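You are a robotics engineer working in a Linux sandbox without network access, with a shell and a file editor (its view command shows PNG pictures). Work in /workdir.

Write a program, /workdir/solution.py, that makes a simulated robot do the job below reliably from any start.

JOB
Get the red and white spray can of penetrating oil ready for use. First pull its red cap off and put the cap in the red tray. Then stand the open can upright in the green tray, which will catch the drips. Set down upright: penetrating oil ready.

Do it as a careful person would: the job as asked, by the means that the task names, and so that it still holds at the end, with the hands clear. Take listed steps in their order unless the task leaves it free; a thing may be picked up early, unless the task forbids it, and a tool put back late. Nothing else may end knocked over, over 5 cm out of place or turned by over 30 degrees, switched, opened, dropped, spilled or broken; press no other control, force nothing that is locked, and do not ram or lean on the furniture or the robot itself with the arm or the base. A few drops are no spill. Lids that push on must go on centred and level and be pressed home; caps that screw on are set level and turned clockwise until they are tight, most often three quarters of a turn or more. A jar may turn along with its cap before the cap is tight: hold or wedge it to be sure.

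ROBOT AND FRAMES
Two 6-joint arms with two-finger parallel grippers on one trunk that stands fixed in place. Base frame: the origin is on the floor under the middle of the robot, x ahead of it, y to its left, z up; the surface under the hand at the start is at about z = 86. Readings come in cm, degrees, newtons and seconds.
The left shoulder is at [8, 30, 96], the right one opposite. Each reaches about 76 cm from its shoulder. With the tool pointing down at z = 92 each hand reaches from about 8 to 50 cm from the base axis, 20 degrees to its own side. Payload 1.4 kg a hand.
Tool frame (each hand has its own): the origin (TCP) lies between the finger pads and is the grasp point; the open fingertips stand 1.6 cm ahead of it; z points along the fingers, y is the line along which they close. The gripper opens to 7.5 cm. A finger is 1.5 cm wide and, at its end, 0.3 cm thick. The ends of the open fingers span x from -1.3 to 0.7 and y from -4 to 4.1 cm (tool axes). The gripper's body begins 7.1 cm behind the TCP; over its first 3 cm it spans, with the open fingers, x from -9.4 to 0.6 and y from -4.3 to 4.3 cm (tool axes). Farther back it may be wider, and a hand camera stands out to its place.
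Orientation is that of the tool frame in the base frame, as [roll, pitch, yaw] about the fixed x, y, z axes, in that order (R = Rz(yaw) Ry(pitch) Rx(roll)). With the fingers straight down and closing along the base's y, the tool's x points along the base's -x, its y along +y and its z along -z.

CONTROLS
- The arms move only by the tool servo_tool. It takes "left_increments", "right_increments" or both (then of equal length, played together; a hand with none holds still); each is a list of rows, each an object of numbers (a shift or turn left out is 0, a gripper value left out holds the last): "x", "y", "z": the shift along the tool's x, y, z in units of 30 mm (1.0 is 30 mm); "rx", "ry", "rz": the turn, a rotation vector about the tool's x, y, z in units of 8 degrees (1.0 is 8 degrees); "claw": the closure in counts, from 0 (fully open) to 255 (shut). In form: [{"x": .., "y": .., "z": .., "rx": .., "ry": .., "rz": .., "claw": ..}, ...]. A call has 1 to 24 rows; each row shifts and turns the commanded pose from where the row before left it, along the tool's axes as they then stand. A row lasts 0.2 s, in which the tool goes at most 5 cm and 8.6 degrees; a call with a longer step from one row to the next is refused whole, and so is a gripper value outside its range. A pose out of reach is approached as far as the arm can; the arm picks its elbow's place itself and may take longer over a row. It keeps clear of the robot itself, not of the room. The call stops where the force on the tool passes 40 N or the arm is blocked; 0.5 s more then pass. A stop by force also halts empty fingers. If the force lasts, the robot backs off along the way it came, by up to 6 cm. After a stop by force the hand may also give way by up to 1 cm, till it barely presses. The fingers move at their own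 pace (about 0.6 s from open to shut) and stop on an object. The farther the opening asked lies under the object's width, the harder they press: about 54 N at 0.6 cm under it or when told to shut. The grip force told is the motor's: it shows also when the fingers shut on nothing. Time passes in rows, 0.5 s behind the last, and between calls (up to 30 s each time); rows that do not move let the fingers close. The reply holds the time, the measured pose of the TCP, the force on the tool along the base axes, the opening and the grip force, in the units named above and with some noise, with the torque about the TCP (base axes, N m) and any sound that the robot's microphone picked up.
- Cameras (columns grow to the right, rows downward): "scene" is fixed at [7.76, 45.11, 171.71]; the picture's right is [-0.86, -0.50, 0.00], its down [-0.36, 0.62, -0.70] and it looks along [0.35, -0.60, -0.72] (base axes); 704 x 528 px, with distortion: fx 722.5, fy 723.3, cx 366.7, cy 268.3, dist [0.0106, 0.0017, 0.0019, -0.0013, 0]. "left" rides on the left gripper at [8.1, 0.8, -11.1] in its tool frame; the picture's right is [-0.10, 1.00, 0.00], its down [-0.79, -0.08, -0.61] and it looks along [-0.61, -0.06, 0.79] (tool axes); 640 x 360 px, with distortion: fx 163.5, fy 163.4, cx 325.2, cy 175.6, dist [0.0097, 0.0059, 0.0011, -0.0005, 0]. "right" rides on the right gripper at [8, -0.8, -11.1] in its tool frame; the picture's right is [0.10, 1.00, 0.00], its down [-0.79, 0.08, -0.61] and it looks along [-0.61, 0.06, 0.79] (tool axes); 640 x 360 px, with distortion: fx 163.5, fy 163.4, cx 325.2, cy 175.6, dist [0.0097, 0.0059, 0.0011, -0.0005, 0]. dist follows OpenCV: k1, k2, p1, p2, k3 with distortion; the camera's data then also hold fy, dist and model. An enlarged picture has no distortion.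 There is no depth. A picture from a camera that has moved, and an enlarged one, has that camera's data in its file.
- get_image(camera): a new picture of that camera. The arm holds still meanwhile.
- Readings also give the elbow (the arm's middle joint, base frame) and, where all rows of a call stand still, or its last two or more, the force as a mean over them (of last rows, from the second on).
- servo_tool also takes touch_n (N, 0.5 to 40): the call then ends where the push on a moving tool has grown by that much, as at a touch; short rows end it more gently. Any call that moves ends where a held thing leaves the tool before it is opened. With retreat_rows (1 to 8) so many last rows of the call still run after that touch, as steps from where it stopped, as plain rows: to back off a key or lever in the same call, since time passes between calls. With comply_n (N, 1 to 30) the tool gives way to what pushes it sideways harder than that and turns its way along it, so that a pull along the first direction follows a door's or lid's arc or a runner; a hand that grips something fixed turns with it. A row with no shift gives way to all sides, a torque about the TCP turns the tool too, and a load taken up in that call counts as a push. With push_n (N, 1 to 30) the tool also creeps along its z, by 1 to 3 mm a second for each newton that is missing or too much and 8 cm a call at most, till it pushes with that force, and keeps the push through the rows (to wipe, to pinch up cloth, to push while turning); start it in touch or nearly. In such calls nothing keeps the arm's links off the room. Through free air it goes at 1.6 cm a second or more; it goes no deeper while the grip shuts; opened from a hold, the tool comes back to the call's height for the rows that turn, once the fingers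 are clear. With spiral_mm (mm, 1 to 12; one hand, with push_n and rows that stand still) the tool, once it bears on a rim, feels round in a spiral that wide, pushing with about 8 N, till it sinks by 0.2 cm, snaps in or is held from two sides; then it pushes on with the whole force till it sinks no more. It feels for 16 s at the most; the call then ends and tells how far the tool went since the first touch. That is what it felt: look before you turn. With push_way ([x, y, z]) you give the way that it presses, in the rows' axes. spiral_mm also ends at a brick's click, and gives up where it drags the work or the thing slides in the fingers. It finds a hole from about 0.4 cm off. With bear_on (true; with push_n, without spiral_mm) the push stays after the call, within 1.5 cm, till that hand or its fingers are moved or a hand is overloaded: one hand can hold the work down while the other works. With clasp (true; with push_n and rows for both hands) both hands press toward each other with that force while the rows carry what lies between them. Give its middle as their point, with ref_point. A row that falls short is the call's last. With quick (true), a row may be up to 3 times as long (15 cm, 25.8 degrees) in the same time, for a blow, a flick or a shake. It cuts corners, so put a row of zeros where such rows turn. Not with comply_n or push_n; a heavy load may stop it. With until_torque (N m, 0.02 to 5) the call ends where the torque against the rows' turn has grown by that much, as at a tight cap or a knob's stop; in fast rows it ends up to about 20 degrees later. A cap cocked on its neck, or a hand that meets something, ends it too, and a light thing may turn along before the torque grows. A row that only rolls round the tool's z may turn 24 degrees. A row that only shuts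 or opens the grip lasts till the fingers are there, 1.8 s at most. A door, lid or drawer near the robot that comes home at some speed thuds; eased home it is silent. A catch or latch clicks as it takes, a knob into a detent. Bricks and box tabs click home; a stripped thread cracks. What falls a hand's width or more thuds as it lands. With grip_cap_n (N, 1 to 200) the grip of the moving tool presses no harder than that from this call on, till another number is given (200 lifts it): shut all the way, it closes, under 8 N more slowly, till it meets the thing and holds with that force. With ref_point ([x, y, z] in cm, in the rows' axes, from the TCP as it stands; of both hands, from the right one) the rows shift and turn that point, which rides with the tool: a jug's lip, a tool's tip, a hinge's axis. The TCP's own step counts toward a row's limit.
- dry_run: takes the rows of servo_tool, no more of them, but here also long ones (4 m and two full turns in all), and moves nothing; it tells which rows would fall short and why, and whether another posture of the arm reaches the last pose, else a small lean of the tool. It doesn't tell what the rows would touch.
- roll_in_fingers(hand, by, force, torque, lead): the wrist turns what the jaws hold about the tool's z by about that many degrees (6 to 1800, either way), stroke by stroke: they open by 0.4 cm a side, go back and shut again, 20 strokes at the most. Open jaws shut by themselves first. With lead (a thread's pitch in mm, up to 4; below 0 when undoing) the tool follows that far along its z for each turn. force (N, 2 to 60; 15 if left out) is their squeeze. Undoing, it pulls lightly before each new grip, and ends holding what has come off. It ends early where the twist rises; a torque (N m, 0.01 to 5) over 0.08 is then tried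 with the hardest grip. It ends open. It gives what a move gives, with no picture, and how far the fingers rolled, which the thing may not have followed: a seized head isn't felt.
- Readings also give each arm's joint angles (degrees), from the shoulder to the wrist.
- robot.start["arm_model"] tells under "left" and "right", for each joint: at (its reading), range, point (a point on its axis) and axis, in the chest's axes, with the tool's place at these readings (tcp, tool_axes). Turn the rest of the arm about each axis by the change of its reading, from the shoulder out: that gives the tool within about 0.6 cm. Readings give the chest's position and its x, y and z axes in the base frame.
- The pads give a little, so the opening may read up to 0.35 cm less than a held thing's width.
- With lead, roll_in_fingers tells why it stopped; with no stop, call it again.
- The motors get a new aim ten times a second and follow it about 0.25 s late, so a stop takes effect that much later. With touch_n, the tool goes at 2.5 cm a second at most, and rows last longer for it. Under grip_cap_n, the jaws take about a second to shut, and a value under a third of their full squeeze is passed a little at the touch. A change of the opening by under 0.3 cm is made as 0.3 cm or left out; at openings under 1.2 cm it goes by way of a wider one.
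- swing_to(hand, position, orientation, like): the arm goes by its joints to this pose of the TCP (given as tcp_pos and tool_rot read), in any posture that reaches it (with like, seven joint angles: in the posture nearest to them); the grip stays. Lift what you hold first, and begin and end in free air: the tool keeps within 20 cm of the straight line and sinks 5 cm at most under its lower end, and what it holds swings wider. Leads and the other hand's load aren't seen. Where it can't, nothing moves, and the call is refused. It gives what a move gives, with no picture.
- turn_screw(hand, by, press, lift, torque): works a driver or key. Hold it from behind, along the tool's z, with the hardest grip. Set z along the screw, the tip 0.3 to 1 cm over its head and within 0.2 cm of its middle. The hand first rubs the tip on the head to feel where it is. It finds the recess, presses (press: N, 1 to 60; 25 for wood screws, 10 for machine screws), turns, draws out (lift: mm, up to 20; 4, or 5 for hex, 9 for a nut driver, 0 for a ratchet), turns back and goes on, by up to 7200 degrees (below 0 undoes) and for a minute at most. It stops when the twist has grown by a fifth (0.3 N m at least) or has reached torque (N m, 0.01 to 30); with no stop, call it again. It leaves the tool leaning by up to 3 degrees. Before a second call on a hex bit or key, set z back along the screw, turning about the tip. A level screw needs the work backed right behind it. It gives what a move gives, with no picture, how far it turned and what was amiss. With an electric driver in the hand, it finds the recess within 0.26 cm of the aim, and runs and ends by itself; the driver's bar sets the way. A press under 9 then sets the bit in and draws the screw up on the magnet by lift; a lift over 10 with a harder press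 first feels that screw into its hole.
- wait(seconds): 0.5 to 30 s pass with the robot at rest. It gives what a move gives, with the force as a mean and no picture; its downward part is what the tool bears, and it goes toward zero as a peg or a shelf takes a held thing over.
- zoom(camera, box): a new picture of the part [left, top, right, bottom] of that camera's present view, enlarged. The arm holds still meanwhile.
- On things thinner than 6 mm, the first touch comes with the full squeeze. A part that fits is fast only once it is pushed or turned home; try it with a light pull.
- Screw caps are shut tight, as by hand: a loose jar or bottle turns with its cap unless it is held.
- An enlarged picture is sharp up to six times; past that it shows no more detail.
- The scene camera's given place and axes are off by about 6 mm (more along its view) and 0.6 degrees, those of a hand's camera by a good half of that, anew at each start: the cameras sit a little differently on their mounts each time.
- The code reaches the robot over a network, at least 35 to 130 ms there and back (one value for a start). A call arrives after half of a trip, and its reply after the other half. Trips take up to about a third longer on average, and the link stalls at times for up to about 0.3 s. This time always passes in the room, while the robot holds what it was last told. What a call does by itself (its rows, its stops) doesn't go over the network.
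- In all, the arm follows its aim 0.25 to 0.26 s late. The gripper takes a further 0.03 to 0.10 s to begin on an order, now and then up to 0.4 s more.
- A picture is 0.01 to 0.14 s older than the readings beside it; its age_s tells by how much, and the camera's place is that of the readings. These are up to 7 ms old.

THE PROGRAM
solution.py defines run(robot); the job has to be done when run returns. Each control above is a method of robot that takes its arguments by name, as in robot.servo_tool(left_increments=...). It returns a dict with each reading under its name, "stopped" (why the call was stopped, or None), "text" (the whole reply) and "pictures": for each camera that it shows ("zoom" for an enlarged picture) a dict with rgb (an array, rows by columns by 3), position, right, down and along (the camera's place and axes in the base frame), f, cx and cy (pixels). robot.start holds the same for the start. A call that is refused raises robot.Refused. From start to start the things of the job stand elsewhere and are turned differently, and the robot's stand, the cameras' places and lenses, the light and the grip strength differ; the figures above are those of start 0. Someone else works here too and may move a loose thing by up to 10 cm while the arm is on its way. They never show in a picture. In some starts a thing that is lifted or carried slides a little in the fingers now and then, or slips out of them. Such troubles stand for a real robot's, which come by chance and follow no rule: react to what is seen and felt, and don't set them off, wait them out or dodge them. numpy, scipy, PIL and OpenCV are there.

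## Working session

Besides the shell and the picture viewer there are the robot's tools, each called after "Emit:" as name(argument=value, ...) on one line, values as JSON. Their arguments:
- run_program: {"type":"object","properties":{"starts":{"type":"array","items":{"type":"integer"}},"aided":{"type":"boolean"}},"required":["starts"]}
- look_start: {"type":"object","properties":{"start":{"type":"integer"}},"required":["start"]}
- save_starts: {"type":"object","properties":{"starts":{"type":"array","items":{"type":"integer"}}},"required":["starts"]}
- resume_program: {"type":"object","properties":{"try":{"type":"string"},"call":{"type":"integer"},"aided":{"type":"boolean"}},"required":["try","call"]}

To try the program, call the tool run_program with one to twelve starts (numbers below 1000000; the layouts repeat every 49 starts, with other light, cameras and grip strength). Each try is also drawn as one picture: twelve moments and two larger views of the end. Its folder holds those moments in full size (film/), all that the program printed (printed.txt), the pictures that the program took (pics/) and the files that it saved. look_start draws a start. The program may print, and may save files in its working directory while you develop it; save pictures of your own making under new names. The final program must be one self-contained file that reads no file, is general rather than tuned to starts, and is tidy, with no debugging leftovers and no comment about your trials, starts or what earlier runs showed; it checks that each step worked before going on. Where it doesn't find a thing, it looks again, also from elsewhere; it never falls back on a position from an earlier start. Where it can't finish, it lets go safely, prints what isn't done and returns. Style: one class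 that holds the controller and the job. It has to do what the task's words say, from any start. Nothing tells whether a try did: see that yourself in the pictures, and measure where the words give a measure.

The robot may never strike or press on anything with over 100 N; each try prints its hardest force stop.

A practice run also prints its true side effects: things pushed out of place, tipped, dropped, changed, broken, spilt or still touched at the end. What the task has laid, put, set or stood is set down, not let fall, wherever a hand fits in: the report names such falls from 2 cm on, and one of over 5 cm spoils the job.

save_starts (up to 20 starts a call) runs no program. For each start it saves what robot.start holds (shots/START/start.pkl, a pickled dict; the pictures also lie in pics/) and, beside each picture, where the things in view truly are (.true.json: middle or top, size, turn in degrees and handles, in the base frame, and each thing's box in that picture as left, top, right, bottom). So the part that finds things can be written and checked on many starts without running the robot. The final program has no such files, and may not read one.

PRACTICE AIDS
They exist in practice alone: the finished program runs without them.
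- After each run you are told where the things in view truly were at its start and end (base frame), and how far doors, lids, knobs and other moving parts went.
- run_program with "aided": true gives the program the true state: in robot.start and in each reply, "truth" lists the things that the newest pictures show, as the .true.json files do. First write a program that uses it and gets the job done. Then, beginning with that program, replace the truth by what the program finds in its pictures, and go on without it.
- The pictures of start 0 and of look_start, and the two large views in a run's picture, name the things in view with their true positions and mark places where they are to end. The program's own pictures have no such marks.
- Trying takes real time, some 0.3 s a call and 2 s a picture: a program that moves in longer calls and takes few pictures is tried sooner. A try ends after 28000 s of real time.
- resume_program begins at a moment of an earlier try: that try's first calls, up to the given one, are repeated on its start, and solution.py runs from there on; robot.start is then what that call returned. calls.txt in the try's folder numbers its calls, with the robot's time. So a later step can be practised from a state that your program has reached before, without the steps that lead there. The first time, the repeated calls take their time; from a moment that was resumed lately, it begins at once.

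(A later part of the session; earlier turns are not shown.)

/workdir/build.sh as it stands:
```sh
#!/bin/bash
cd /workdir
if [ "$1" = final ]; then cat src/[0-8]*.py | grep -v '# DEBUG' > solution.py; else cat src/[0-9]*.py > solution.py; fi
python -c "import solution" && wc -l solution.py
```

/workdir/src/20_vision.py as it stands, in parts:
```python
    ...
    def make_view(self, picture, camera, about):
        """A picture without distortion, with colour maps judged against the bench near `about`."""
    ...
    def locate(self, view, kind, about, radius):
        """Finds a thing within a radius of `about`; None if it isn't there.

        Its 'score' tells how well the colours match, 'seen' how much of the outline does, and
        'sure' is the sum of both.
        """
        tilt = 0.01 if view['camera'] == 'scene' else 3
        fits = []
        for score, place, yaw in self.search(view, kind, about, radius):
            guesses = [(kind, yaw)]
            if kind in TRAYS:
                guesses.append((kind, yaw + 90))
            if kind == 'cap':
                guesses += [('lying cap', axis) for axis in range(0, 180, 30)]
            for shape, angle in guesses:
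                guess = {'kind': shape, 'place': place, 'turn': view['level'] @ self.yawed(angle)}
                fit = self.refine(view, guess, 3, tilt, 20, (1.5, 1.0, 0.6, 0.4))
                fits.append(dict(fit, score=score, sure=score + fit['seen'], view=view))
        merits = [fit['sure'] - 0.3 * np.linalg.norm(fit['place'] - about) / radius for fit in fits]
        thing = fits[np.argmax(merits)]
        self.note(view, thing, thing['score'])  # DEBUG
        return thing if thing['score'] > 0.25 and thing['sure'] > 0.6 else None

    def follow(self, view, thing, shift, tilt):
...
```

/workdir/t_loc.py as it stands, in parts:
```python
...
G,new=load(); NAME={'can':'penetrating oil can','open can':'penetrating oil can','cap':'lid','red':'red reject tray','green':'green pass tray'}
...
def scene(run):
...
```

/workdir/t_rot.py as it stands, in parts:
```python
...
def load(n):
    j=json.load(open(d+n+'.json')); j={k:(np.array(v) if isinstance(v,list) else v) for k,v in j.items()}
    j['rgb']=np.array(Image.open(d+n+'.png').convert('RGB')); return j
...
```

```bash
cd /workdir && grep -h 'SETBACK' runs/046_start20509/log.txt runs/046_start33/log.txt | grep -v 'not in sight' | tr '\n' ';'; echo; sed -n '/staged green/,$p' runs/046_start8/log.txt | grep 'scene green\|SETBACK\|put right\|set down\|carry\|survey' | cut -c1-150; sed -i "s/^SCENARIOS = .*/SCENARIOS = ['green', 'aside']/" src/95_trouble.py && ./build.sh
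```

```text
  33.7 SETBACK the load has slid in the right hand;  72.2 SETBACK the right hand has lost its load; 120.7 SETBACK the can came down on something; 207.9 SETBACK (staged drop); 217.2 SETBACK the left hand has lost its load;  76.6 SETBACK (staged drop);  85.8 SETBACK the left hand has lost its load;
 147.9 SETBACK (staged green)
 147.9 put right 0.30 at 55.0
 147.9 carry 15.2 low 0.13 clutter 0.00
 160.7   #41 scene green [ 44.65 -20.65  86.  ] up [0. 0.] seen 0.45 score 0.95 err [0.05 0.85 0.  ]
 160.7 put right 0.37 at 45.0
 160.7 carry 6.7 low 0.00 clutter 0.00
 163.2   #43 scene green [ 44.03 -20.72  86.  ] up [-0. -0.] seen 0.60 score 0.49 err [-0.57  0.78  0.  ]
 163.2   #43 scene green [ 44.03 -20.71  86.  ] up [-0. -0.] seen 0.60 score 0.54 err [-0.57  0.79  0.  ]
 163.2 SETBACK (staged canrim)
 175.0 set down error [0.85 0.06 2.2 ]
 177.8 carry 20.8 low 0.00 clutter 0.00
 183.5 SETBACK the can does not get into the green tray
 205.0   #48 scene green [ 44.37 -20.87  86.  ] up [-0.  0.] seen 0.88 score 1.0 err [-0.53  0.63 -0.  ]
 205.0 survey capped False stowed True stood False [-2.05 19.55  0.  ]
 209.0   #49 scene green [ 44.37 -20.87  86.  ] up [-0.  0.] seen 0.89 score 1.0 err [-0.53  0.63 -0.  ]
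 219.9   #56 scene green [ 44.39 -20.87  86.  ] up [-0.  0.] seen 0.88 score 1.0 err [-0.51  0.63 -0.  ]
 219.9 put right 0.37 at 45.0
 219.9 carry 19.9 low 0.33 clutter 0.00
 231.0   #62 scene green [ 44.27 -20.72  86.  ] up [-0. -0.] seen 0.65 score 0.65 err [-0.63  0.78  0.  ]
 244.1 set down error [ 0.48  0.   -0.27]
 254.0   #63 scene green [ 44.32 -20.88  86.  ] up [-0. -0.] seen 0.57 score 0.41 err [-0.68  0.62 -0.  ]
 254.0   #63 scene green [ 44.32 -20.88  86.  ] up [-0. -0.] seen 0.57 score 0.33 err [-0.68  0.62 -0.  ]
 254.0 survey capped False stowed True stood True [ 0.49  0.49 -0.  ]
1312 solution.py
```

Emit:
run_program(starts=[20509,27,20370], aided=true)

```text
start 20509: the program ran to its end; ended at 232 s after 196 calls; force stops 0; side effects: none; picture: runs/047_start20509/film.png
truly, at the start (base frame, cm): penetrating oil can middle [47.7, 2.5, 94.1], turned 64.0 degrees; reject tray top [51.7, 15.1, 86.4], turned -10.0 degrees; good tray top [43.3, -16.6, 86.4], turned -92.0 degrees; green pass tray middle [43.3, -16.6, 87.5], turned -92.0 degrees; red reject tray middle [51.7, 15.1, 87.5], turned -10.0 degrees; scorched ring middle [66.0, 16.0, 86.3], turned -90.0 degrees; lid middle [47.7, 2.5, 101.3], turned 64.0 degrees; socket screw middle [63.5, 7.9, 86.5], turned -102.0 degrees; scorched ring middle [71.0, 14.8, 86.3], turned -90.0 degrees; hex key middle [66.0, -5.0, 86.2], turned -82.0 degrees; steel setting disc middle [75.0, -30.0, 86.5], turned -90.0 degrees; yellow clip tray middle [70.0, 52.0, 87.5], turned -90.0 degrees; socket screw middle [68.7, 5.4, 86.5], turned -66.0 degrees; socket screw middle [72.2, 9.8, 86.5], turned -21.0 degrees; spanner middle [72.0, -9.0, 86.4], turned -94.0 degrees; spring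 clip middle [73.6, 50.1, 86.6], turned 86.0 degrees
truly, at the end (base frame, cm): penetrating oil can middle [43.5, -16.0, 94.5], turned 166.0 degrees; reject tray top [52.0, 15.0, 86.4], turned -11.0 degrees; good tray top [43.5, -16.2, 86.4], turned -92.0 degrees; green pass tray middle [43.5, -16.2, 87.5], turned -92.0 degrees; lid middle [52.2, 15.6, 88.7], turned 108.0 degrees; red reject tray middle [52.0, 15.0, 87.5], turned -11.0 degrees; pliers middle [65.3, -28.2, 86.8], turned -80.0 degrees
truly, parts that move: parts scale tare button slides from 0 (shut) to 2 (open) mm: -0 at the start, -0 to -0 on the way, -0 at the end; clip feeder switch turns from -22 (shut) to 22 (open) degrees: -22 at the start, -22 to -22 on the way, -22 at the end; blue release sleeve slides from 0 (shut) to 5 (open) mm: -0 at the start, -0 to -0 on the way, -0 at the end; hand valve lever turns from -20 (shut) to 20 (open) degrees: -20 at the start, -20 to -20 on the way, -20 at the end
Setback: staged.
Setback: the right hand has lost its load.
Penetrating oil ready.

start 27: the program ran to its end; ended at 221 s after 183 calls; force stops 0; side effects: none; picture: runs/047_start27/film.png
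truly, at the start (base frame, cm): penetrating oil can middle [47.7, 2.5, 94.1], turned 64.0 degrees; reject tray top [51.7, 15.1, 86.4], turned -10.0 degrees; good tray top [43.3, -16.6, 86.4], turned -92.0 degrees; green pass tray middle [43.3, -16.6, 87.5], turned -92.0 degrees; red reject tray middle [51.7, 15.1, 87.5], turned -10.0 degrees; scorched ring middle [66.0, 16.0, 86.3], turned -90.0 degrees; lid middle [47.7, 2.5, 101.3], turned 64.0 degrees; socket screw middle [63.5, 7.9, 86.5], turned -102.0 degrees; scorched ring middle [71.0, 14.8, 86.3], turned -90.0 degrees; hex key middle [66.0, -5.0, 86.2], turned -82.0 degrees; steel setting disc middle [75.0, -30.0, 86.5], turned -90.0 degrees; yellow clip tray middle [70.0, 52.0, 87.5], turned -90.0 degrees; socket screw middle [68.7, 5.4, 86.5], turned -66.0 degrees; socket screw middle [72.2, 9.8, 86.5], turned -21.0 degrees; spanner middle [72.0, -9.0, 86.4], turned -94.0 degrees; spring clip middle [73.6, 50.1, 86.6], turned 86.0 degrees
truly, at the end (base frame, cm): penetrating oil can middle [43.9, -15.9, 94.5], turned 134.0 degrees; reject tray top [52.0, 14.9, 86.4], turned -10.0 degrees; good tray top [43.5, -16.3, 86.4], turned -92.0 degrees; green pass tray middle [43.5, -16.3, 87.5], turned -92.0 degrees; lid middle [52.1, 15.1, 88.7], turned 107.0 degrees; red reject tray middle [52.0, 14.9, 87.5], turned -10.0 degrees; pliers middle [65.3, -28.2, 86.8], turned -80.0 degrees
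truly, parts that move: parts scale tare button slides from 0 (shut) to 2 (open) mm: -0 at the start, -0 to -0 on the way, -0 at the end; hand valve lever turns from -20 (shut) to 20 (open) degrees: -20 at the start, -20 to -20 on the way, -20 at the end
Setback: staged.
Penetrating oil ready.

start 20370: the program ran to its end; ended at 296 s after 216 calls; force stops 0; side effects: none; picture: runs/047_start20370/film.png
truly, at the start (base frame, cm): penetrating oil can middle [42.0, -2.4, 94.1], turned 102.0 degrees; reject tray top [35.4, 20.8, 86.4], turned -94.0 degrees; good tray top [46.8, -22.1, 86.4], turned 10.0 degrees; red reject tray middle [35.4, 20.8, 87.5], turned -94.0 degrees; green pass tray middle [46.8, -22.1, 87.5], turned 10.0 degrees; spring clip middle [63.2, 44.8, 86.6], turned 88.0 degrees; spring clip middle [65.0, 45.0, 86.6], turned -92.0 degrees; scorched ring middle [61.0, 11.0, 86.3], turned -90.0 degrees; spring clip middle [66.8, 44.8, 86.6], turned -87.0 degrees; yellow clip tray middle [65.0, 47.0, 87.5], turned -90.0 degrees; spring clip middle [63.2, 49.5, 86.6], turned -89.0 degrees; spring clip middle [68.6, 45.1, 86.6], turned 86.0 degrees; spring clip middle [65.0, 49.7, 86.6], turned -85.0 degrees; scorched ring middle [66.0, 9.8, 86.3], turned -90.0 degrees; spring clip middle [66.8, 49.2, 86.6], turned 91.0 degrees; air silencer middle [77.0, 33.0, 91.0], turned -90.0 degrees
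truly, at the end (base frame, cm): penetrating oil can middle [48.2, -22.2, 94.5], turned 123.0 degrees; good tray top [47.4, -21.8, 86.4], turned 10.0 degrees; lid middle [36.5, 21.2, 88.7], turned 139.0 degrees; red reject tray middle [36.4, 20.5, 87.5], turned -95.0 degrees; green pass tray middle [47.4, -21.8, 87.5], turned 10.0 degrees; pliers middle [60.3, -33.2, 86.8], turned -80.0 degrees; insulating tape middle [62.0, -46.0, 86.9], turned -90.0 degrees; spring clip middle [63.2, 44.8, 86.6], turned 88.0 degrees; hex key middle [61.0, -10.0, 86.2], turned -82.0 degrees; scorched ring middle [61.0, 11.0, 86.3], turned -90.0 degrees; spring clip middle [63.2, 49.5, 86.6], turned -89.0 degrees; spring clip middle [65.0, 45.0, 86.6], turned -92.0 degrees
truly, parts that move: hand valve lever turns from -20 (shut) to 20 (open) degrees: -20 at the start, -20 to -20 on the way, -20 at the end; throttle knob turns from -90 (shut) to 90 (open) degrees: 90 at the start, 90 to 90 on the way, 90 at the end; gauge plunger slides from 0 (shut) to 40 (open) mm: -0 at the start, -0 to -0 on the way, -0 at the end
Setback: staged.
Penetrating oil ready.
```

```bash
cd /workdir && rm src/95_trouble.py && ./build.sh && cat > t_last.py <<'EOF'
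# green tray and open can in the last scene picture of every finished try
from t_loc import *
import json
from PIL import Image
def pic(f):
    j=json.load(open(f[:-4]+'.json')); j['rgb']=np.array(Image.open(f).convert('RGB')); j['position']=np.array(j['position']); return j
def f(d):
    p=sorted(glob.glob(d+'/pics/*scene.png'))[-1]
    J=new(); v=J.make_view(pic(p),'scene',G['MIDDLE']); out=[d[5:]]
    for k in ('green','open can','red'):
        c=J.locate(v,k,G['MIDDLE'],45)
        c2=c and J.locate(v,k,c['place'],14)
        c=c if c and c['sure']>1.2 else c2
        out.append((0,0) if c is None else (round(float(c['score']),2),round(float(c['seen']),2)))
    return out
if __name__=='__main__':
    ds=[d for d in sorted(glob.glob('runs/0[234]*')) if glob.glob(d+'/printed.txt') and 'oil ready' in open(d+'/printed.txt').read() and glob.glob(d+'/pics/*scene.png')]
    ds=list({d.split('start')[1]:d for d in ds}.values())
    r=Pool(2).map(f,ds); print(len(r))
    for i,k in enumerate(('green','open can','red'),1):
        print(k,[(x[0],x[i]) for x in sorted(r,key=lambda x:x[i][0])[:7]])
EOF
python t_last.py
```

```text
1260 solution.py
89
green [('022_start37', (0.28, 0.64)), ('042_start20442', (0.29, 0.56)), ('029_start5310', (0.32, 0.58)), ('046_start8', (0.36, 0.57)), ('040_start36', (0.38, 0.36)), ('031_start10835', (0.38, 0.5)), ('031_start10490', (0.39, 0.74))]
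open can [('021_start18', (0.47, 0.29)), ('029_start5310', (0.65, 0.18)), ('025_start4', (0.68, 0.41)), ('025_start7', (0.71, 0.71)), ('022_start1071', (0.71, 0.16)), ('023_start38', (0.72, 0.58)), ('031_start12906', (0.72, 0.34))]
red [('047_start20370', (0.61, 0.35)), ('037_start13594', (0.9, 0.51)), ('040_start36', (0.91, 0.6)), ('037_start15315', (0.92, 0.73)), ('029_start45', (0.93, 0.43)), ('031_start10835', (0.93, 0.85)), ('031_start11870', (0.93, 0.78))]
```

```bash
cd /workdir && python - <<'EOF'
p='src/20_vision.py'; s=open(p).read()
old="""        return thing if thing['score'] > 0.25 and thing['sure'] > 0.6 else None
"""
new="""        likely = thing['score'] > 0.25 or thing['seen'] > 0.45
        return thing if likely and thing['sure'] > 0.6 else None
"""
assert s.count(old)==1; open(p,'w').write(s.replace(old,new))
EOF
./build.sh final && cp solution.py solution_final_048.py && grep -c 'DEBUG\|self.log\|self.note(' solution.py; awk 'length>100' solution.py; python -m pyflakes solution.py 2>&1 | head; python - <<'EOF'
import glob
used=sorted({int(d.split('start')[1]) for d in glob.glob('/workdir/runs/*_start*')})
print(used[-5:])
import collections
fin=collections.Counter(int(d.split('start')[1])%49 for d in glob.glob('/workdir/runs/04[2]_start*')+glob.glob('/workdir/runs/03[78]_start*'))
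print(sorted(set(range(49))-set(fin)))
EOF
```

```text
1164 solution.py
0
python3.13: No module named pyflakes
[20442, 20509, 20544, 77777, 431208]
[0, 2, 4, 5, 6, 7, 8, 10, 11, 12, 14, 15, 16, 18, 19, 40, 41, 43, 45, 46, 47, 48]
```

Emit:
run_program(starts=[21021,21072,21123,21173,21223,21273,21323,21374,21424,21474,21525,21575])

```text
start 21021: the program ran to its end; ended at 145 s after 121 calls; force stops 0; side effects: none; picture: runs/048_start21021/film.png
truly, at the start (base frame, cm): penetrating oil can middle [48.4, -11.3, 94.1], turned 100.0 degrees; reject tray top [46.0, 9.6, 86.4], turned 173.0 degrees; good tray top [49.9, -26.7, 86.4], turned 72.0 degrees; green pass tray middle [49.9, -26.7, 87.5], turned 72.0 degrees; red reject tray middle [46.0, 9.6, 87.5], turned 173.0 degrees; lid middle [48.4, -11.3, 101.3], turned 100.0 degrees; pliers middle [70.3, -38.2, 86.8], turned -80.0 degrees; hex key middle [71.0, -15.0, 86.2], turned -82.0 degrees; yellow clip tray middle [75.0, 42.0, 87.5], turned -90.0 degrees; insulating tape middle [72.0, -51.0, 86.9], turned -90.0 degrees; spanner middle [77.0, -19.0, 86.4], turned -94.0 degrees; scorched ring middle [71.0, 6.0, 86.3], turned -90.0 degrees; socket screw middle [68.5, -2.1, 86.5], turned -102.0 degrees; steel setting disc middle [80.0, -40.0, 86.5], turned -90.0 degrees; socket screw middle [73.7, -4.6, 86.5], turned -66.0 degrees; scorched ring middle [76.0, 4.8, 86.3], turned -90.0 degrees
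truly, at the end (base frame, cm): penetrating oil can middle [50.6, -26.8, 94.5], turned 86.0 degrees; reject tray top [46.2, 9.3, 86.4], turned 173.0 degrees; good tray top [50.1, -26.4, 86.4], turned 72.0 degrees; green pass tray middle [50.1, -26.4, 87.5], turned 72.0 degrees; lid middle [46.3, 9.0, 88.7], turned 145.0 degrees; red reject tray middle [46.2, 9.3, 87.5], turned 173.0 degrees
truly, parts that move: throttle knob turns from -90 (shut) to 90 (open) degrees: 90 at the start, 90 to 90 on the way, 90 at the end
Penetrating oil ready.

start 21072: the program ran to its end; ended at 153 s after 128 calls; force stops 0; side effects: none; picture: runs/048_start21072/film.png
truly, at the start (base frame, cm): penetrating oil can middle [63.5, -1.2, 94.1], turned -123.0 degrees; reject tray top [46.9, 31.5, 86.4], turned 67.0 degrees; good tray top [50.0, -14.0, 86.4], turned -33.0 degrees; red reject tray middle [46.9, 31.5, 87.5], turned 67.0 degrees; green pass tray middle [50.0, -14.0, 87.5], turned -33.0 degrees; pliers middle [70.3, -28.2, 86.8], turned -80.0 degrees; insulating tape middle [72.0, -41.0, 86.9], turned -90.0 degrees; hex key middle [71.0, -5.0, 86.2], turned -82.0 degrees; lid middle [63.5, -1.2, 101.3], turned -123.0 degrees; steel setting disc middle [80.0, -30.0, 86.5], turned -90.0 degrees; spanner middle [77.0, -9.0, 86.4], turned -94.0 degrees; scorched ring middle [71.0, 16.0, 86.3], turned -90.0 degrees; socket screw middle [68.5, 7.9, 86.5], turned -102.0 degrees; parts scale tare button middle [71.4, -61.5, 87.9], slid to -0.0 (shut 0.0, open 0.2)
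truly, at the end (base frame, cm): penetrating oil can middle [50.7, -13.9, 94.5], turned -67.0 degrees; reject tray top [47.2, 31.1, 86.4], turned 67.0 degrees; lid middle [47.7, 30.9, 88.7], turned -2.0 degrees; red reject tray middle [47.2, 31.1, 87.5], turned 67.0 degrees; green pass tray middle [50.3, -13.9, 87.5], turned -33.0 degrees
truly, parts that move: parts scale tare button slides from 0 (shut) to 2 (open) mm: -0 at the start, -0 to -0 on the way, -0 at the end
Penetrating oil ready.

start 21123: the program ran to its end; ended at 136 s after 113 calls; force stops 0; side effects: none; picture: runs/048_start21123/film.png
truly, at the start (base frame, cm): penetrating oil can middle [43.1, 2.8, 94.1], turned 140.0 degrees; reject tray top [53.7, 26.6, 86.4], turned 162.0 degrees; good tray top [45.9, -21.7, 86.4], turned 171.0 degrees; red reject tray middle [53.7, 26.6, 87.5], turned 162.0 degrees; green pass tray middle [45.9, -21.7, 87.5], turned 171.0 degrees; scorched ring middle [61.0, 16.0, 86.3], turned -90.0 degrees; socket screw middle [58.5, 7.9, 86.5], turned -102.0 degrees; pliers middle [60.3, -28.2, 86.8], turned -80.0 degrees; lid middle [43.1, 2.8, 101.3], turned 140.0 degrees; scorched ring middle [66.0, 14.8, 86.3], turned -90.0 degrees; insulating tape middle [62.0, -41.0, 86.9], turned -90.0 degrees; yellow clip tray middle [65.0, 52.0, 87.5], turned -90.0 degrees; socket screw middle [67.2, 9.8, 86.5], turned -21.0 degrees; socket screw middle [63.7, 5.4, 86.5], turned -66.0 degrees; spring clip middle [68.6, 50.1, 86.6], turned 86.0 degrees; spring clip middle [66.8, 54.2, 86.6], turned 91.0 degrees
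truly, at the end (base frame, cm): penetrating oil can middle [46.7, -21.5, 94.5], turned 115.0 degrees; reject tray top [53.8, 26.4, 86.4], turned 163.0 degrees; good tray top [46.2, -21.5, 86.4], turned 171.0 degrees; green pass tray middle [46.2, -21.5, 87.5], turned 171.0 degrees; lid middle [53.9, 26.1, 88.7], turned -171.0 degrees; red reject tray middle [53.8, 26.4, 87.5], turned 163.0 degrees; pliers middle [60.3, -28.2, 86.8], turned -80.0 degrees; insulating tape middle [62.0, -41.0, 86.9], turned -90.0 degrees; scorched ring middle [61.0, 16.0, 86.3], turned -90.0 degrees; socket screw middle [58.5, 7.9, 86.5], turned -102.0 degrees
truly, parts that move: parts scale tare button slides from 0 (shut) to 2 (open) mm: -0 at the start, -0 to -0 on the way, -0 at the end; gauge plunger slides from 0 (shut) to 40 (open) mm: -0 at the start, -0 to -0 on the way, -0 at the end
Penetrating oil ready.

start 21173: the program ran to its end; ended at 214 s after 176 calls; force stops 0; side effects: none; picture: runs/048_start21173/film.png
truly, at the start (base frame, cm): penetrating oil can middle [44.7, 3.0, 94.1], turned -98.0 degrees; reject tray top [57.9, 21.2, 86.4], turned 100.0 degrees; good tray top [40.7, -19.4, 86.4], turned 32.0 degrees; green pass tray middle [40.7, -19.4, 87.5], turned 32.0 degrees; red reject tray middle [57.9, 21.2, 87.5], turned 100.0 degrees; lid middle [44.7, 3.0, 101.3], turned -98.0 degrees; scorched ring middle [66.0, 11.0, 86.3], turned -90.0 degrees; pliers middle [65.3, -33.2, 86.8], turned -80.0 degrees; yellow clip tray middle [70.0, 47.0, 87.5], turned -90.0 degrees; socket screw middle [63.5, 2.9, 86.5], turned -102.0 degrees; scorched ring middle [71.0, 9.8, 86.3], turned -90.0 degrees; spring clip middle [73.6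, 49.7, 86.6], turned -88.0 degrees; hex key middle [66.0, -10.0, 86.2], turned -82.0 degrees; insulating tape middle [67.0, -46.0, 86.9], turned -90.0 degrees; socket screw middle [72.2, 4.8, 86.5], turned -21.0 degrees; socket screw middle [68.7, 0.4, 86.5], turned -66.0 degrees
truly, at the end (base frame, cm): penetrating oil can middle [41.3, -19.8, 94.5], turned -108.0 degrees; reject tray top [57.3, 21.0, 86.4], turned 99.0 degrees; good tray top [40.6, -19.1, 86.4], turned 32.0 degrees; green pass tray middle [40.6, -19.1, 87.5], turned 32.0 degrees; lid middle [57.2, 20.7, 88.7], turned -41.0 degrees; red reject tray middle [57.3, 21.0, 87.5], turned 99.0 degrees; pliers middle [65.3, -33.2, 86.8], turned -80.0 degrees
truly, parts that move: clip feeder switch turns from -22 (shut) to 22 (open) degrees: -22 at the start, -22 to -22 on the way, -22 at the end
Setback: the load has slid in the right hand.
Setback: the load has slid in the right hand.
Penetrating oil ready.

start 21223: the program ran to its end; ended at 187 s after 145 calls; force stops 0; side effects: none; picture: runs/048_start21223/film.png
truly, at the start (base frame, cm): penetrating oil can middle [56.4, 10.3, 94.1], turned 90.0 degrees; reject tray top [43.4, 26.7, 86.4], turned 28.0 degrees; good tray top [50.0, -5.0, 86.4], turned 21.0 degrees; red reject tray middle [43.4, 26.7, 87.5], turned 28.0 degrees; pliers middle [65.3, -28.2, 86.8], turned -80.0 degrees; green pass tray middle [50.0, -5.0, 87.5], turned 21.0 degrees; lid middle [56.4, 10.3, 101.3], turned 90.0 degrees; insulating tape middle [67.0, -41.0, 86.9], turned -90.0 degrees; scorched ring middle [66.0, 16.0, 86.3], turned -90.0 degrees; socket screw middle [63.5, 7.9, 86.5], turned -102.0 degrees; hex key middle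 [66.0, -5.0, 86.2], turned -82.0 degrees; scorched ring middle [71.0, 14.8, 86.3], turned -90.0 degrees; steel setting disc middle [75.0, -30.0, 86.5], turned -90.0 degrees; spring clip middle [70.0, 50.0, 86.6], turned -92.0 degrees; yellow clip tray middle [70.0, 52.0, 87.5], turned -90.0 degrees; spring clip middle [68.2, 54.5, 86.6], turned -89.0 degrees
truly, at the end (base frame, cm): penetrating oil can middle [50.4, -4.1, 94.5], turned 144.0 degrees; reject tray top [43.8, 26.1, 86.4], turned 28.0 degrees; good tray top [50.2, -4.8, 86.4], turned 21.0 degrees; lid middle [43.5, 25.9, 88.7], turned 174.0 degrees; red reject tray middle [43.8, 26.1, 87.5], turned 28.0 degrees; green pass tray middle [50.2, -4.8, 87.5], turned 21.0 degrees; pliers middle [65.3, -28.2, 86.8], turned -80.0 degrees
truly, parts that move: parts scale tare button slides from 0 (shut) to 2 (open) mm: -0 at the start, -0 to -0 on the way, -0 at the end
Setback: the load has slid in the right hand.
Penetrating oil ready.

start 21273: the program ran to its end; ended at 158 s after 130 calls; force stops 0; side effects: none; picture: runs/048_start21273/film.png
truly, at the start (base frame, cm): penetrating oil can middle [59.7, -12.2, 94.1], turned -57.0 degrees; reject tray top [50.7, 12.8, 86.4], turned -106.0 degrees; good tray top [51.3, -28.1, 86.4], turned 135.0 degrees; green pass tray middle [51.3, -28.1, 87.5], turned 135.0 degrees; red reject tray middle [50.7, 12.8, 87.5], turned -106.0 degrees; lid middle [59.7, -12.2, 101.3], turned -57.0 degrees; pliers middle [70.3, -38.2, 86.8], turned -80.0 degrees; hex key middle [71.0, -15.0, 86.2], turned -82.0 degrees; yellow clip tray middle [75.0, 42.0, 87.5], turned -90.0 degrees; insulating tape middle [72.0, -51.0, 86.9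], turned -90.0 degrees; spanner middle [77.0, -19.0, 86.4], turned -94.0 degrees; scorched ring middle [71.0, 6.0, 86.3], turned -90.0 degrees; socket screw middle [68.5, -2.1, 86.5], turned -102.0 degrees; socket screw middle [73.7, -4.6, 86.5], turned -66.0 degrees; scorched ring middle [76.0, 4.8, 86.3], turned -90.0 degrees; blue ring tray middle [75.0, 57.0, 87.7], turned -90.0 degrees
truly, at the end (base frame, cm): penetrating oil can middle [52.0, -27.9, 94.5], turned -38.0 degrees; reject tray top [50.9, 12.2, 86.4], turned -105.0 degrees; good tray top [51.7, -28.0, 86.4], turned 135.0 degrees; green pass tray middle [51.7, -28.0, 87.5], turned 135.0 degrees; lid middle [51.0, 12.2, 88.7], turned 19.0 degrees; red reject tray middle [50.9, 12.2, 87.5], turned -105.0 degrees
Penetrating oil ready.

start 21323: the program ran to its end; ended at 135 s after 115 calls; force stops 0; side effects: none; picture: runs/048_start21323/film.png
truly, at the start (base frame, cm): penetrating oil can middle [43.3, -3.0, 94.1], turned -33.0 degrees; reject tray top [44.7, 10.2, 86.4], turned 81.0 degrees; good tray top [44.6, -21.5, 86.4], turned -30.0 degrees; green pass tray middle [44.6, -21.5, 87.5], turned -30.0 degrees; red reject tray middle [44.7, 10.2, 87.5], turned 81.0 degrees; lid middle [43.3, -3.0, 101.3], turned -33.0 degrees; yellow clip tray middle [70.0, 42.0, 87.5], turned -90.0 degrees; pliers middle [65.3, -38.2, 86.8], turned -80.0 degrees; scorched ring middle [66.0, 6.0, 86.3], turned -90.0 degrees; hex key middle [66.0, -15.0, 86.2], turned -82.0 degrees; socket screw middle [63.5, -2.1, 86.5], turned -102.0 degrees; blue ring tray middle [70.0, 57.0, 87.7], turned -90.0 degrees; scorched ring middle [71.0, 4.8, 86.3], turned -90.0 degrees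; seal ring middle [72.3, 56.9, 86.7], turned -80.0 degrees; insulating tape middle [67.0, -51.0, 86.9], turned -90.0 degrees; air silencer middle [82.0, 28.0, 91.0], turned -90.0 degrees
truly, at the end (base frame, cm): penetrating oil can middle [45.4, -21.6, 94.5], turned -48.0 degrees; reject tray top [45.1, 9.9, 86.4], turned 81.0 degrees; good tray top [44.8, -21.4, 86.4], turned -31.0 degrees; green pass tray middle [44.8, -21.4, 87.5], turned -31.0 degrees; lid middle [45.5, 9.3, 88.7], turned -8.0 degrees; red reject tray middle [45.1, 9.9, 87.5], turned 81.0 degrees; pliers middle [65.3, -38.2, 86.8], turned -80.0 degrees
Penetrating oil ready.

start 21374: the program ran to its end; ended at 180 s after 142 calls; force stops 0; side effects: none; picture: runs/048_start21374/film.png
truly, at the start (base frame, cm): penetrating oil can middle [45.2, 0.3, 94.1], turned 146.0 degrees; reject tray top [45.2, 20.1, 86.4], turned -154.0 degrees; good tray top [55.7, -23.3, 86.4], turned -114.0 degrees; red reject tray middle [45.2, 20.1, 87.5], turned -154.0 degrees; green pass tray middle [55.7, -23.3, 87.5], turned -114.0 degrees; pliers middle [70.3, -33.2, 86.8], turned -80.0 degrees; lid middle [45.2, 0.3, 101.3], turned 146.0 degrees; insulating tape middle [72.0, -46.0, 86.9], turned -90.0 degrees; hex key middle [71.0, -10.0, 86.2], turned -82.0 degrees; scorched ring middle [71.0, 11.0, 86.3], turned -90.0 degrees; yellow clip tray middle [75.0, 47.0, 87.5], turned -90.0 degrees; socket screw middle [68.5, 2.9, 86.5], turned -102.0 degrees; spanner middle [77.0, -14.0, 86.4], turned -94.0 degrees; steel setting disc middle [80.0, -35.0, 86.5], turned -90.0 degrees; scorched ring middle [76.0, 9.8, 86.3], turned -90.0 degrees; socket screw middle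 [77.2, 4.8, 86.5], turned -21.0 degrees
truly, at the end (base frame, cm): penetrating oil can middle [56.3, -23.4, 94.5], turned 113.0 degrees; reject tray top [45.5, 19.3, 86.4], turned -154.0 degrees; good tray top [55.9, -23.1, 86.4], turned -114.0 degrees; lid middle [45.8, 19.3, 88.7], turned 164.0 degrees; red reject tray middle [45.5, 19.3, 87.5], turned -154.0 degrees; green pass tray middle [55.9, -23.1, 87.5], turned -114.0 degrees
truly, parts that move: hand valve lever turns from -20 (shut) to 20 (open) degrees: -20 at the start, -20 to -20 on the way, -20 at the end; throttle knob turns from -90 (shut) to 90 (open) degrees: 90 at the start, 90 to 90 on the way, 90 at the end
Setback: the load has slid in the right hand.
Penetrating oil ready.

start 21424: the program ran to its end; ended at 142 s after 125 calls; force stops 0; side effects: none; picture: runs/048_start21424/film.png
truly, at the start (base frame, cm): penetrating oil can middle [51.8, -2.0, 94.1], turned -3.0 degrees; reject tray top [56.5, 21.7, 86.4], turned -21.0 degrees; good tray top [45.7, -23.1, 86.4], turned 0.0 degrees; green pass tray middle [45.7, -23.1, 87.5], turned 0.0 degrees; red reject tray middle [56.5, 21.7, 87.5], turned -21.0 degrees; scorched ring middle [71.0, 16.0, 86.3], turned -90.0 degrees; socket screw middle [68.5, 7.9, 86.5], turned -102.0 degrees; lid middle [51.8, -2.0, 101.3], turned -3.0 degrees; scorched ring middle [76.0, 14.8, 86.3], turned -90.0 degrees; yellow clip tray middle [75.0, 52.0, 87.5], turned -90.0 degrees; socket screw middle [73.7, 5.4, 86.5], turned -66.0 degrees; socket screw middle [77.2, 9.8, 86.5], turned -21.0 degrees
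truly, at the end (base frame, cm): penetrating oil can middle [46.3, -23.0, 94.5], turned 1.0 degrees; reject tray top [56.8, 21.4, 86.4], turned -21.0 degrees; good tray top [45.9, -22.8, 86.4], turned -1.0 degrees; green pass tray middle [45.9, -22.8, 87.5], turned -1.0 degrees; lid middle [56.3, 21.2, 88.7], turned 73.0 degrees; red reject tray middle [56.8, 21.4, 87.5], turned -21.0 degrees
Penetrating oil ready.

start 21474: the program ran to its end; ended at 146 s after 118 calls; force stops 0; side effects: none; picture: runs/048_start21474/film.png
truly, at the start (base frame, cm): penetrating oil can middle [48.9, 8.7, 94.1], turned -10.0 degrees; reject tray top [54.2, 26.9, 86.4], turned -24.0 degrees; good tray top [45.9, -3.8, 86.4], turned 103.0 degrees; red reject tray middle [54.2, 26.9, 87.5], turned -24.0 degrees; pliers middle [60.3, -28.2, 86.8], turned -80.0 degrees; scorched ring middle [61.0, 16.0, 86.3], turned -90.0 degrees; lid middle [48.9, 8.7, 101.3], turned -10.0 degrees; green pass tray middle [45.9, -3.8, 87.5], turned 103.0 degrees; socket screw middle [58.5, 7.9, 86.5], turned -102.0 degrees; scorched ring middle [66.0, 14.8, 86.3], turned -90.0 degrees; spring clip middle [63.2, 49.8, 86.6], turned 88.0 degrees; hex key middle [61.0, -5.0, 86.2], turned -82.0 degrees; spring clip middle [65.0, 50.0, 86.6], turned -92.0 degrees; spring clip middle [61.4, 54.5, 86.6], turned 91.0 degrees; yellow clip tray middle [65.0, 52.0, 87.5], turned -90.0 degrees; spring clip middle [66.8, 49.8, 86.6], turned -87.0 degrees
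truly, at the end (base frame, cm): penetrating oil can middle [46.4, -3.6, 94.5], turned 50.0 degrees; reject tray top [54.8, 26.5, 86.4], turned -24.0 degrees; good tray top [46.0, -3.7, 86.4], turned 103.0 degrees; lid middle [55.0, 26.2, 88.7], turned 90.0 degrees; red reject tray middle [54.8, 26.5, 87.5], turned -24.0 degrees; pliers middle [60.3, -28.2, 86.8], turned -80.0 degrees; green pass tray middle [46.0, -3.7, 87.5], turned 103.0 degrees; insulating tape middle [62.0, -41.0, 86.9], turned -90.0 degrees; scorched ring middle [61.0, 16.0, 86.3], turned -90.0 degrees; socket screw middle [58.5, 7.9, 86.5], turned -102.0 degrees; spring clip middle [63.2, 49.8, 86.6], turned 88.0 degrees; spring clip middle [61.4, 54.5, 86.6], turned 91.0 degrees
truly, parts that move: parts scale tare button slides from 0 (shut) to 2 (open) mm: -0 at the start, -0 to -0 on the way, -0 at the end; hand valve lever turns from -20 (shut) to 20 (open) degrees: -20 at the start, -20 to -20 on the way, -20 at the end
Penetrating oil ready.

start 21525: the program ran to its end; ended at 154 s after 129 calls; force stops 0; side effects: none; picture: runs/048_start21525/film.png
truly, at the start (base frame, cm): penetrating oil can middle [55.9, -7.1, 94.1], turned 80.0 degrees; reject tray top [51.6, 22.1, 86.4], turned -87.0 degrees; good tray top [40.8, -20.9, 86.4], turned -59.0 degrees; green pass tray middle [40.8, -20.9, 87.5], turned -59.0 degrees; red reject tray middle [51.6, 22.1, 87.5], turned -87.0 degrees; yellow clip tray middle [70.0, 42.0, 87.5], turned -90.0 degrees; pliers middle [65.3, -38.2, 86.8], turned -80.0 degrees; scorched ring middle [66.0, 6.0, 86.3], turned -90.0 degrees; lid middle [55.9, -7.1, 101.3], turned 80.0 degrees; hex key middle [66.0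, -15.0, 86.2], turned -82.0 degrees; socket screw middle [63.5, -2.1, 86.5], turned -102.0 degrees; blue ring tray middle [70.0, 57.0, 87.7], turned -90.0 degrees; scorched ring middle [71.0, 4.8, 86.3], turned -90.0 degrees; insulating tape middle [67.0, -51.0, 86.9], turned -90.0 degrees; seal ring middle [72.3, 56.9, 86.7], turned -80.0 degrees; spanner middle [72.0, -19.0, 86.4], turned -94.0 degrees
truly, at the end (base frame, cm): penetrating oil can middle [41.5, -20.8, 94.5], turned 127.0 degrees; reject tray top [51.9, 21.8, 86.4], turned -87.0 degrees; good tray top [41.2, -20.9, 86.4], turned -59.0 degrees; green pass tray middle [41.2, -20.9, 87.5], turned -59.0 degrees; lid middle [51.9, 21.9, 88.7], turned -169.0 degrees; red reject tray middle [51.9, 21.8, 87.5], turned -87.0 degrees; pliers middle [65.3, -38.2, 86.8], turned -80.0 degrees
truly, parts that move: blue release sleeve slides from 0 (shut) to 5 (open) mm: -0 at the start, -0 to -0 on the way, -0 at the end; clip feeder switch turns from -22 (shut) to 22 (open) degrees: -22 at the start, -22 to -22 on the way, -22 at the end; ring feeder switch turns from -22 (shut) to 22 (open) degrees: -22 at the start, -22 to -22 on the way, -22 at the end; ring feeder speed dial turns from -120 (shut) to 120 (open) degrees: 0 at the start, 0 to 0 on the way, 0 at the end; clip feeder speed dial turns from -120 (shut) to 120 (open) degrees: 0 at the start, 0 to 0 on the way, 0 at the end; console start button slides from 0 (shut) to 4 (open) mm: -0 at the start, -0 to -0 on the way, -0 at the end; blue zero button slides from 0 (shut) to 4 (open) mm: -0 at the start, -0 to -0 on the way, -0 at the end
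Penetrating oil ready.

start 21575: the program ran to its end; ended at 149 s after 124 calls; force stops 0; side effects: none; picture: runs/048_start21575/film.png
truly, at the start (base frame, cm): penetrating oil can middle [58.5, 7.7, 94.1], turned -77.0 degrees; reject tray top [57.5, 20.4, 86.4], turned -24.0 degrees; good tray top [58.2, -25.9, 86.4], turned -114.0 degrees; green pass tray middle [58.2, -25.9, 87.5], turned -114.0 degrees; red reject tray middle [57.5, 20.4, 87.5], turned -24.0 degrees; pliers middle [70.3, -28.2, 86.8], turned -80.0 degrees; lid middle [58.5, 7.7, 101.3], turned -77.0 degrees; insulating tape middle [72.0, -41.0, 86.9], turned -90.0 degrees; scorched ring middle [71.0, 16.0, 86.3], turned -90.0 degrees; socket screw middle [68.5, 7.9, 86.5], turned -102.0 degrees; hex key middle [71.0, -5.0, 86.2], turned -82.0 degrees; scorched ring middle [76.0, 14.8, 86.3], turned -90.0 degrees; steel setting disc middle [80.0, -30.0, 86.5], turned -90.0 degrees; yellow clip tray middle [75.0, 52.0, 87.5], turned -90.0 degrees; socket screw middle [73.7, 5.4, 86.5], turned -66.0 degrees; socket screw middle [77.2, 9.8, 86.5], turned -21.0 degrees
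truly, at the end (base frame, cm): penetrating oil can middle [58.7, -26.1, 94.5], turned -112.0 degrees; reject tray top [57.7, 20.2, 86.4], turned -24.0 degrees; good tray top [58.4, -25.9, 86.4], turned -115.0 degrees; green pass tray middle [58.4, -25.9, 87.5], turned -115.0 degrees; lid middle [57.8, 19.7, 88.7], turned -44.0 degrees; red reject tray middle [57.7, 20.2, 87.5], turned -24.0 degrees
truly, parts that move: parts scale tare button slides from 0 (shut) to 2 (open) mm: -0 at the start, -0 to -0 on the way, -0 at the end; gauge plunger slides from 0 (shut) to 40 (open) mm: -0 at the start, -0 to -0 on the way, -0 at the end; throttle knob turns from -90 (shut) to 90 (open) degrees: 90 at the start, 90 to 90 on the way, 90 at the end
Penetrating oil ready.
```

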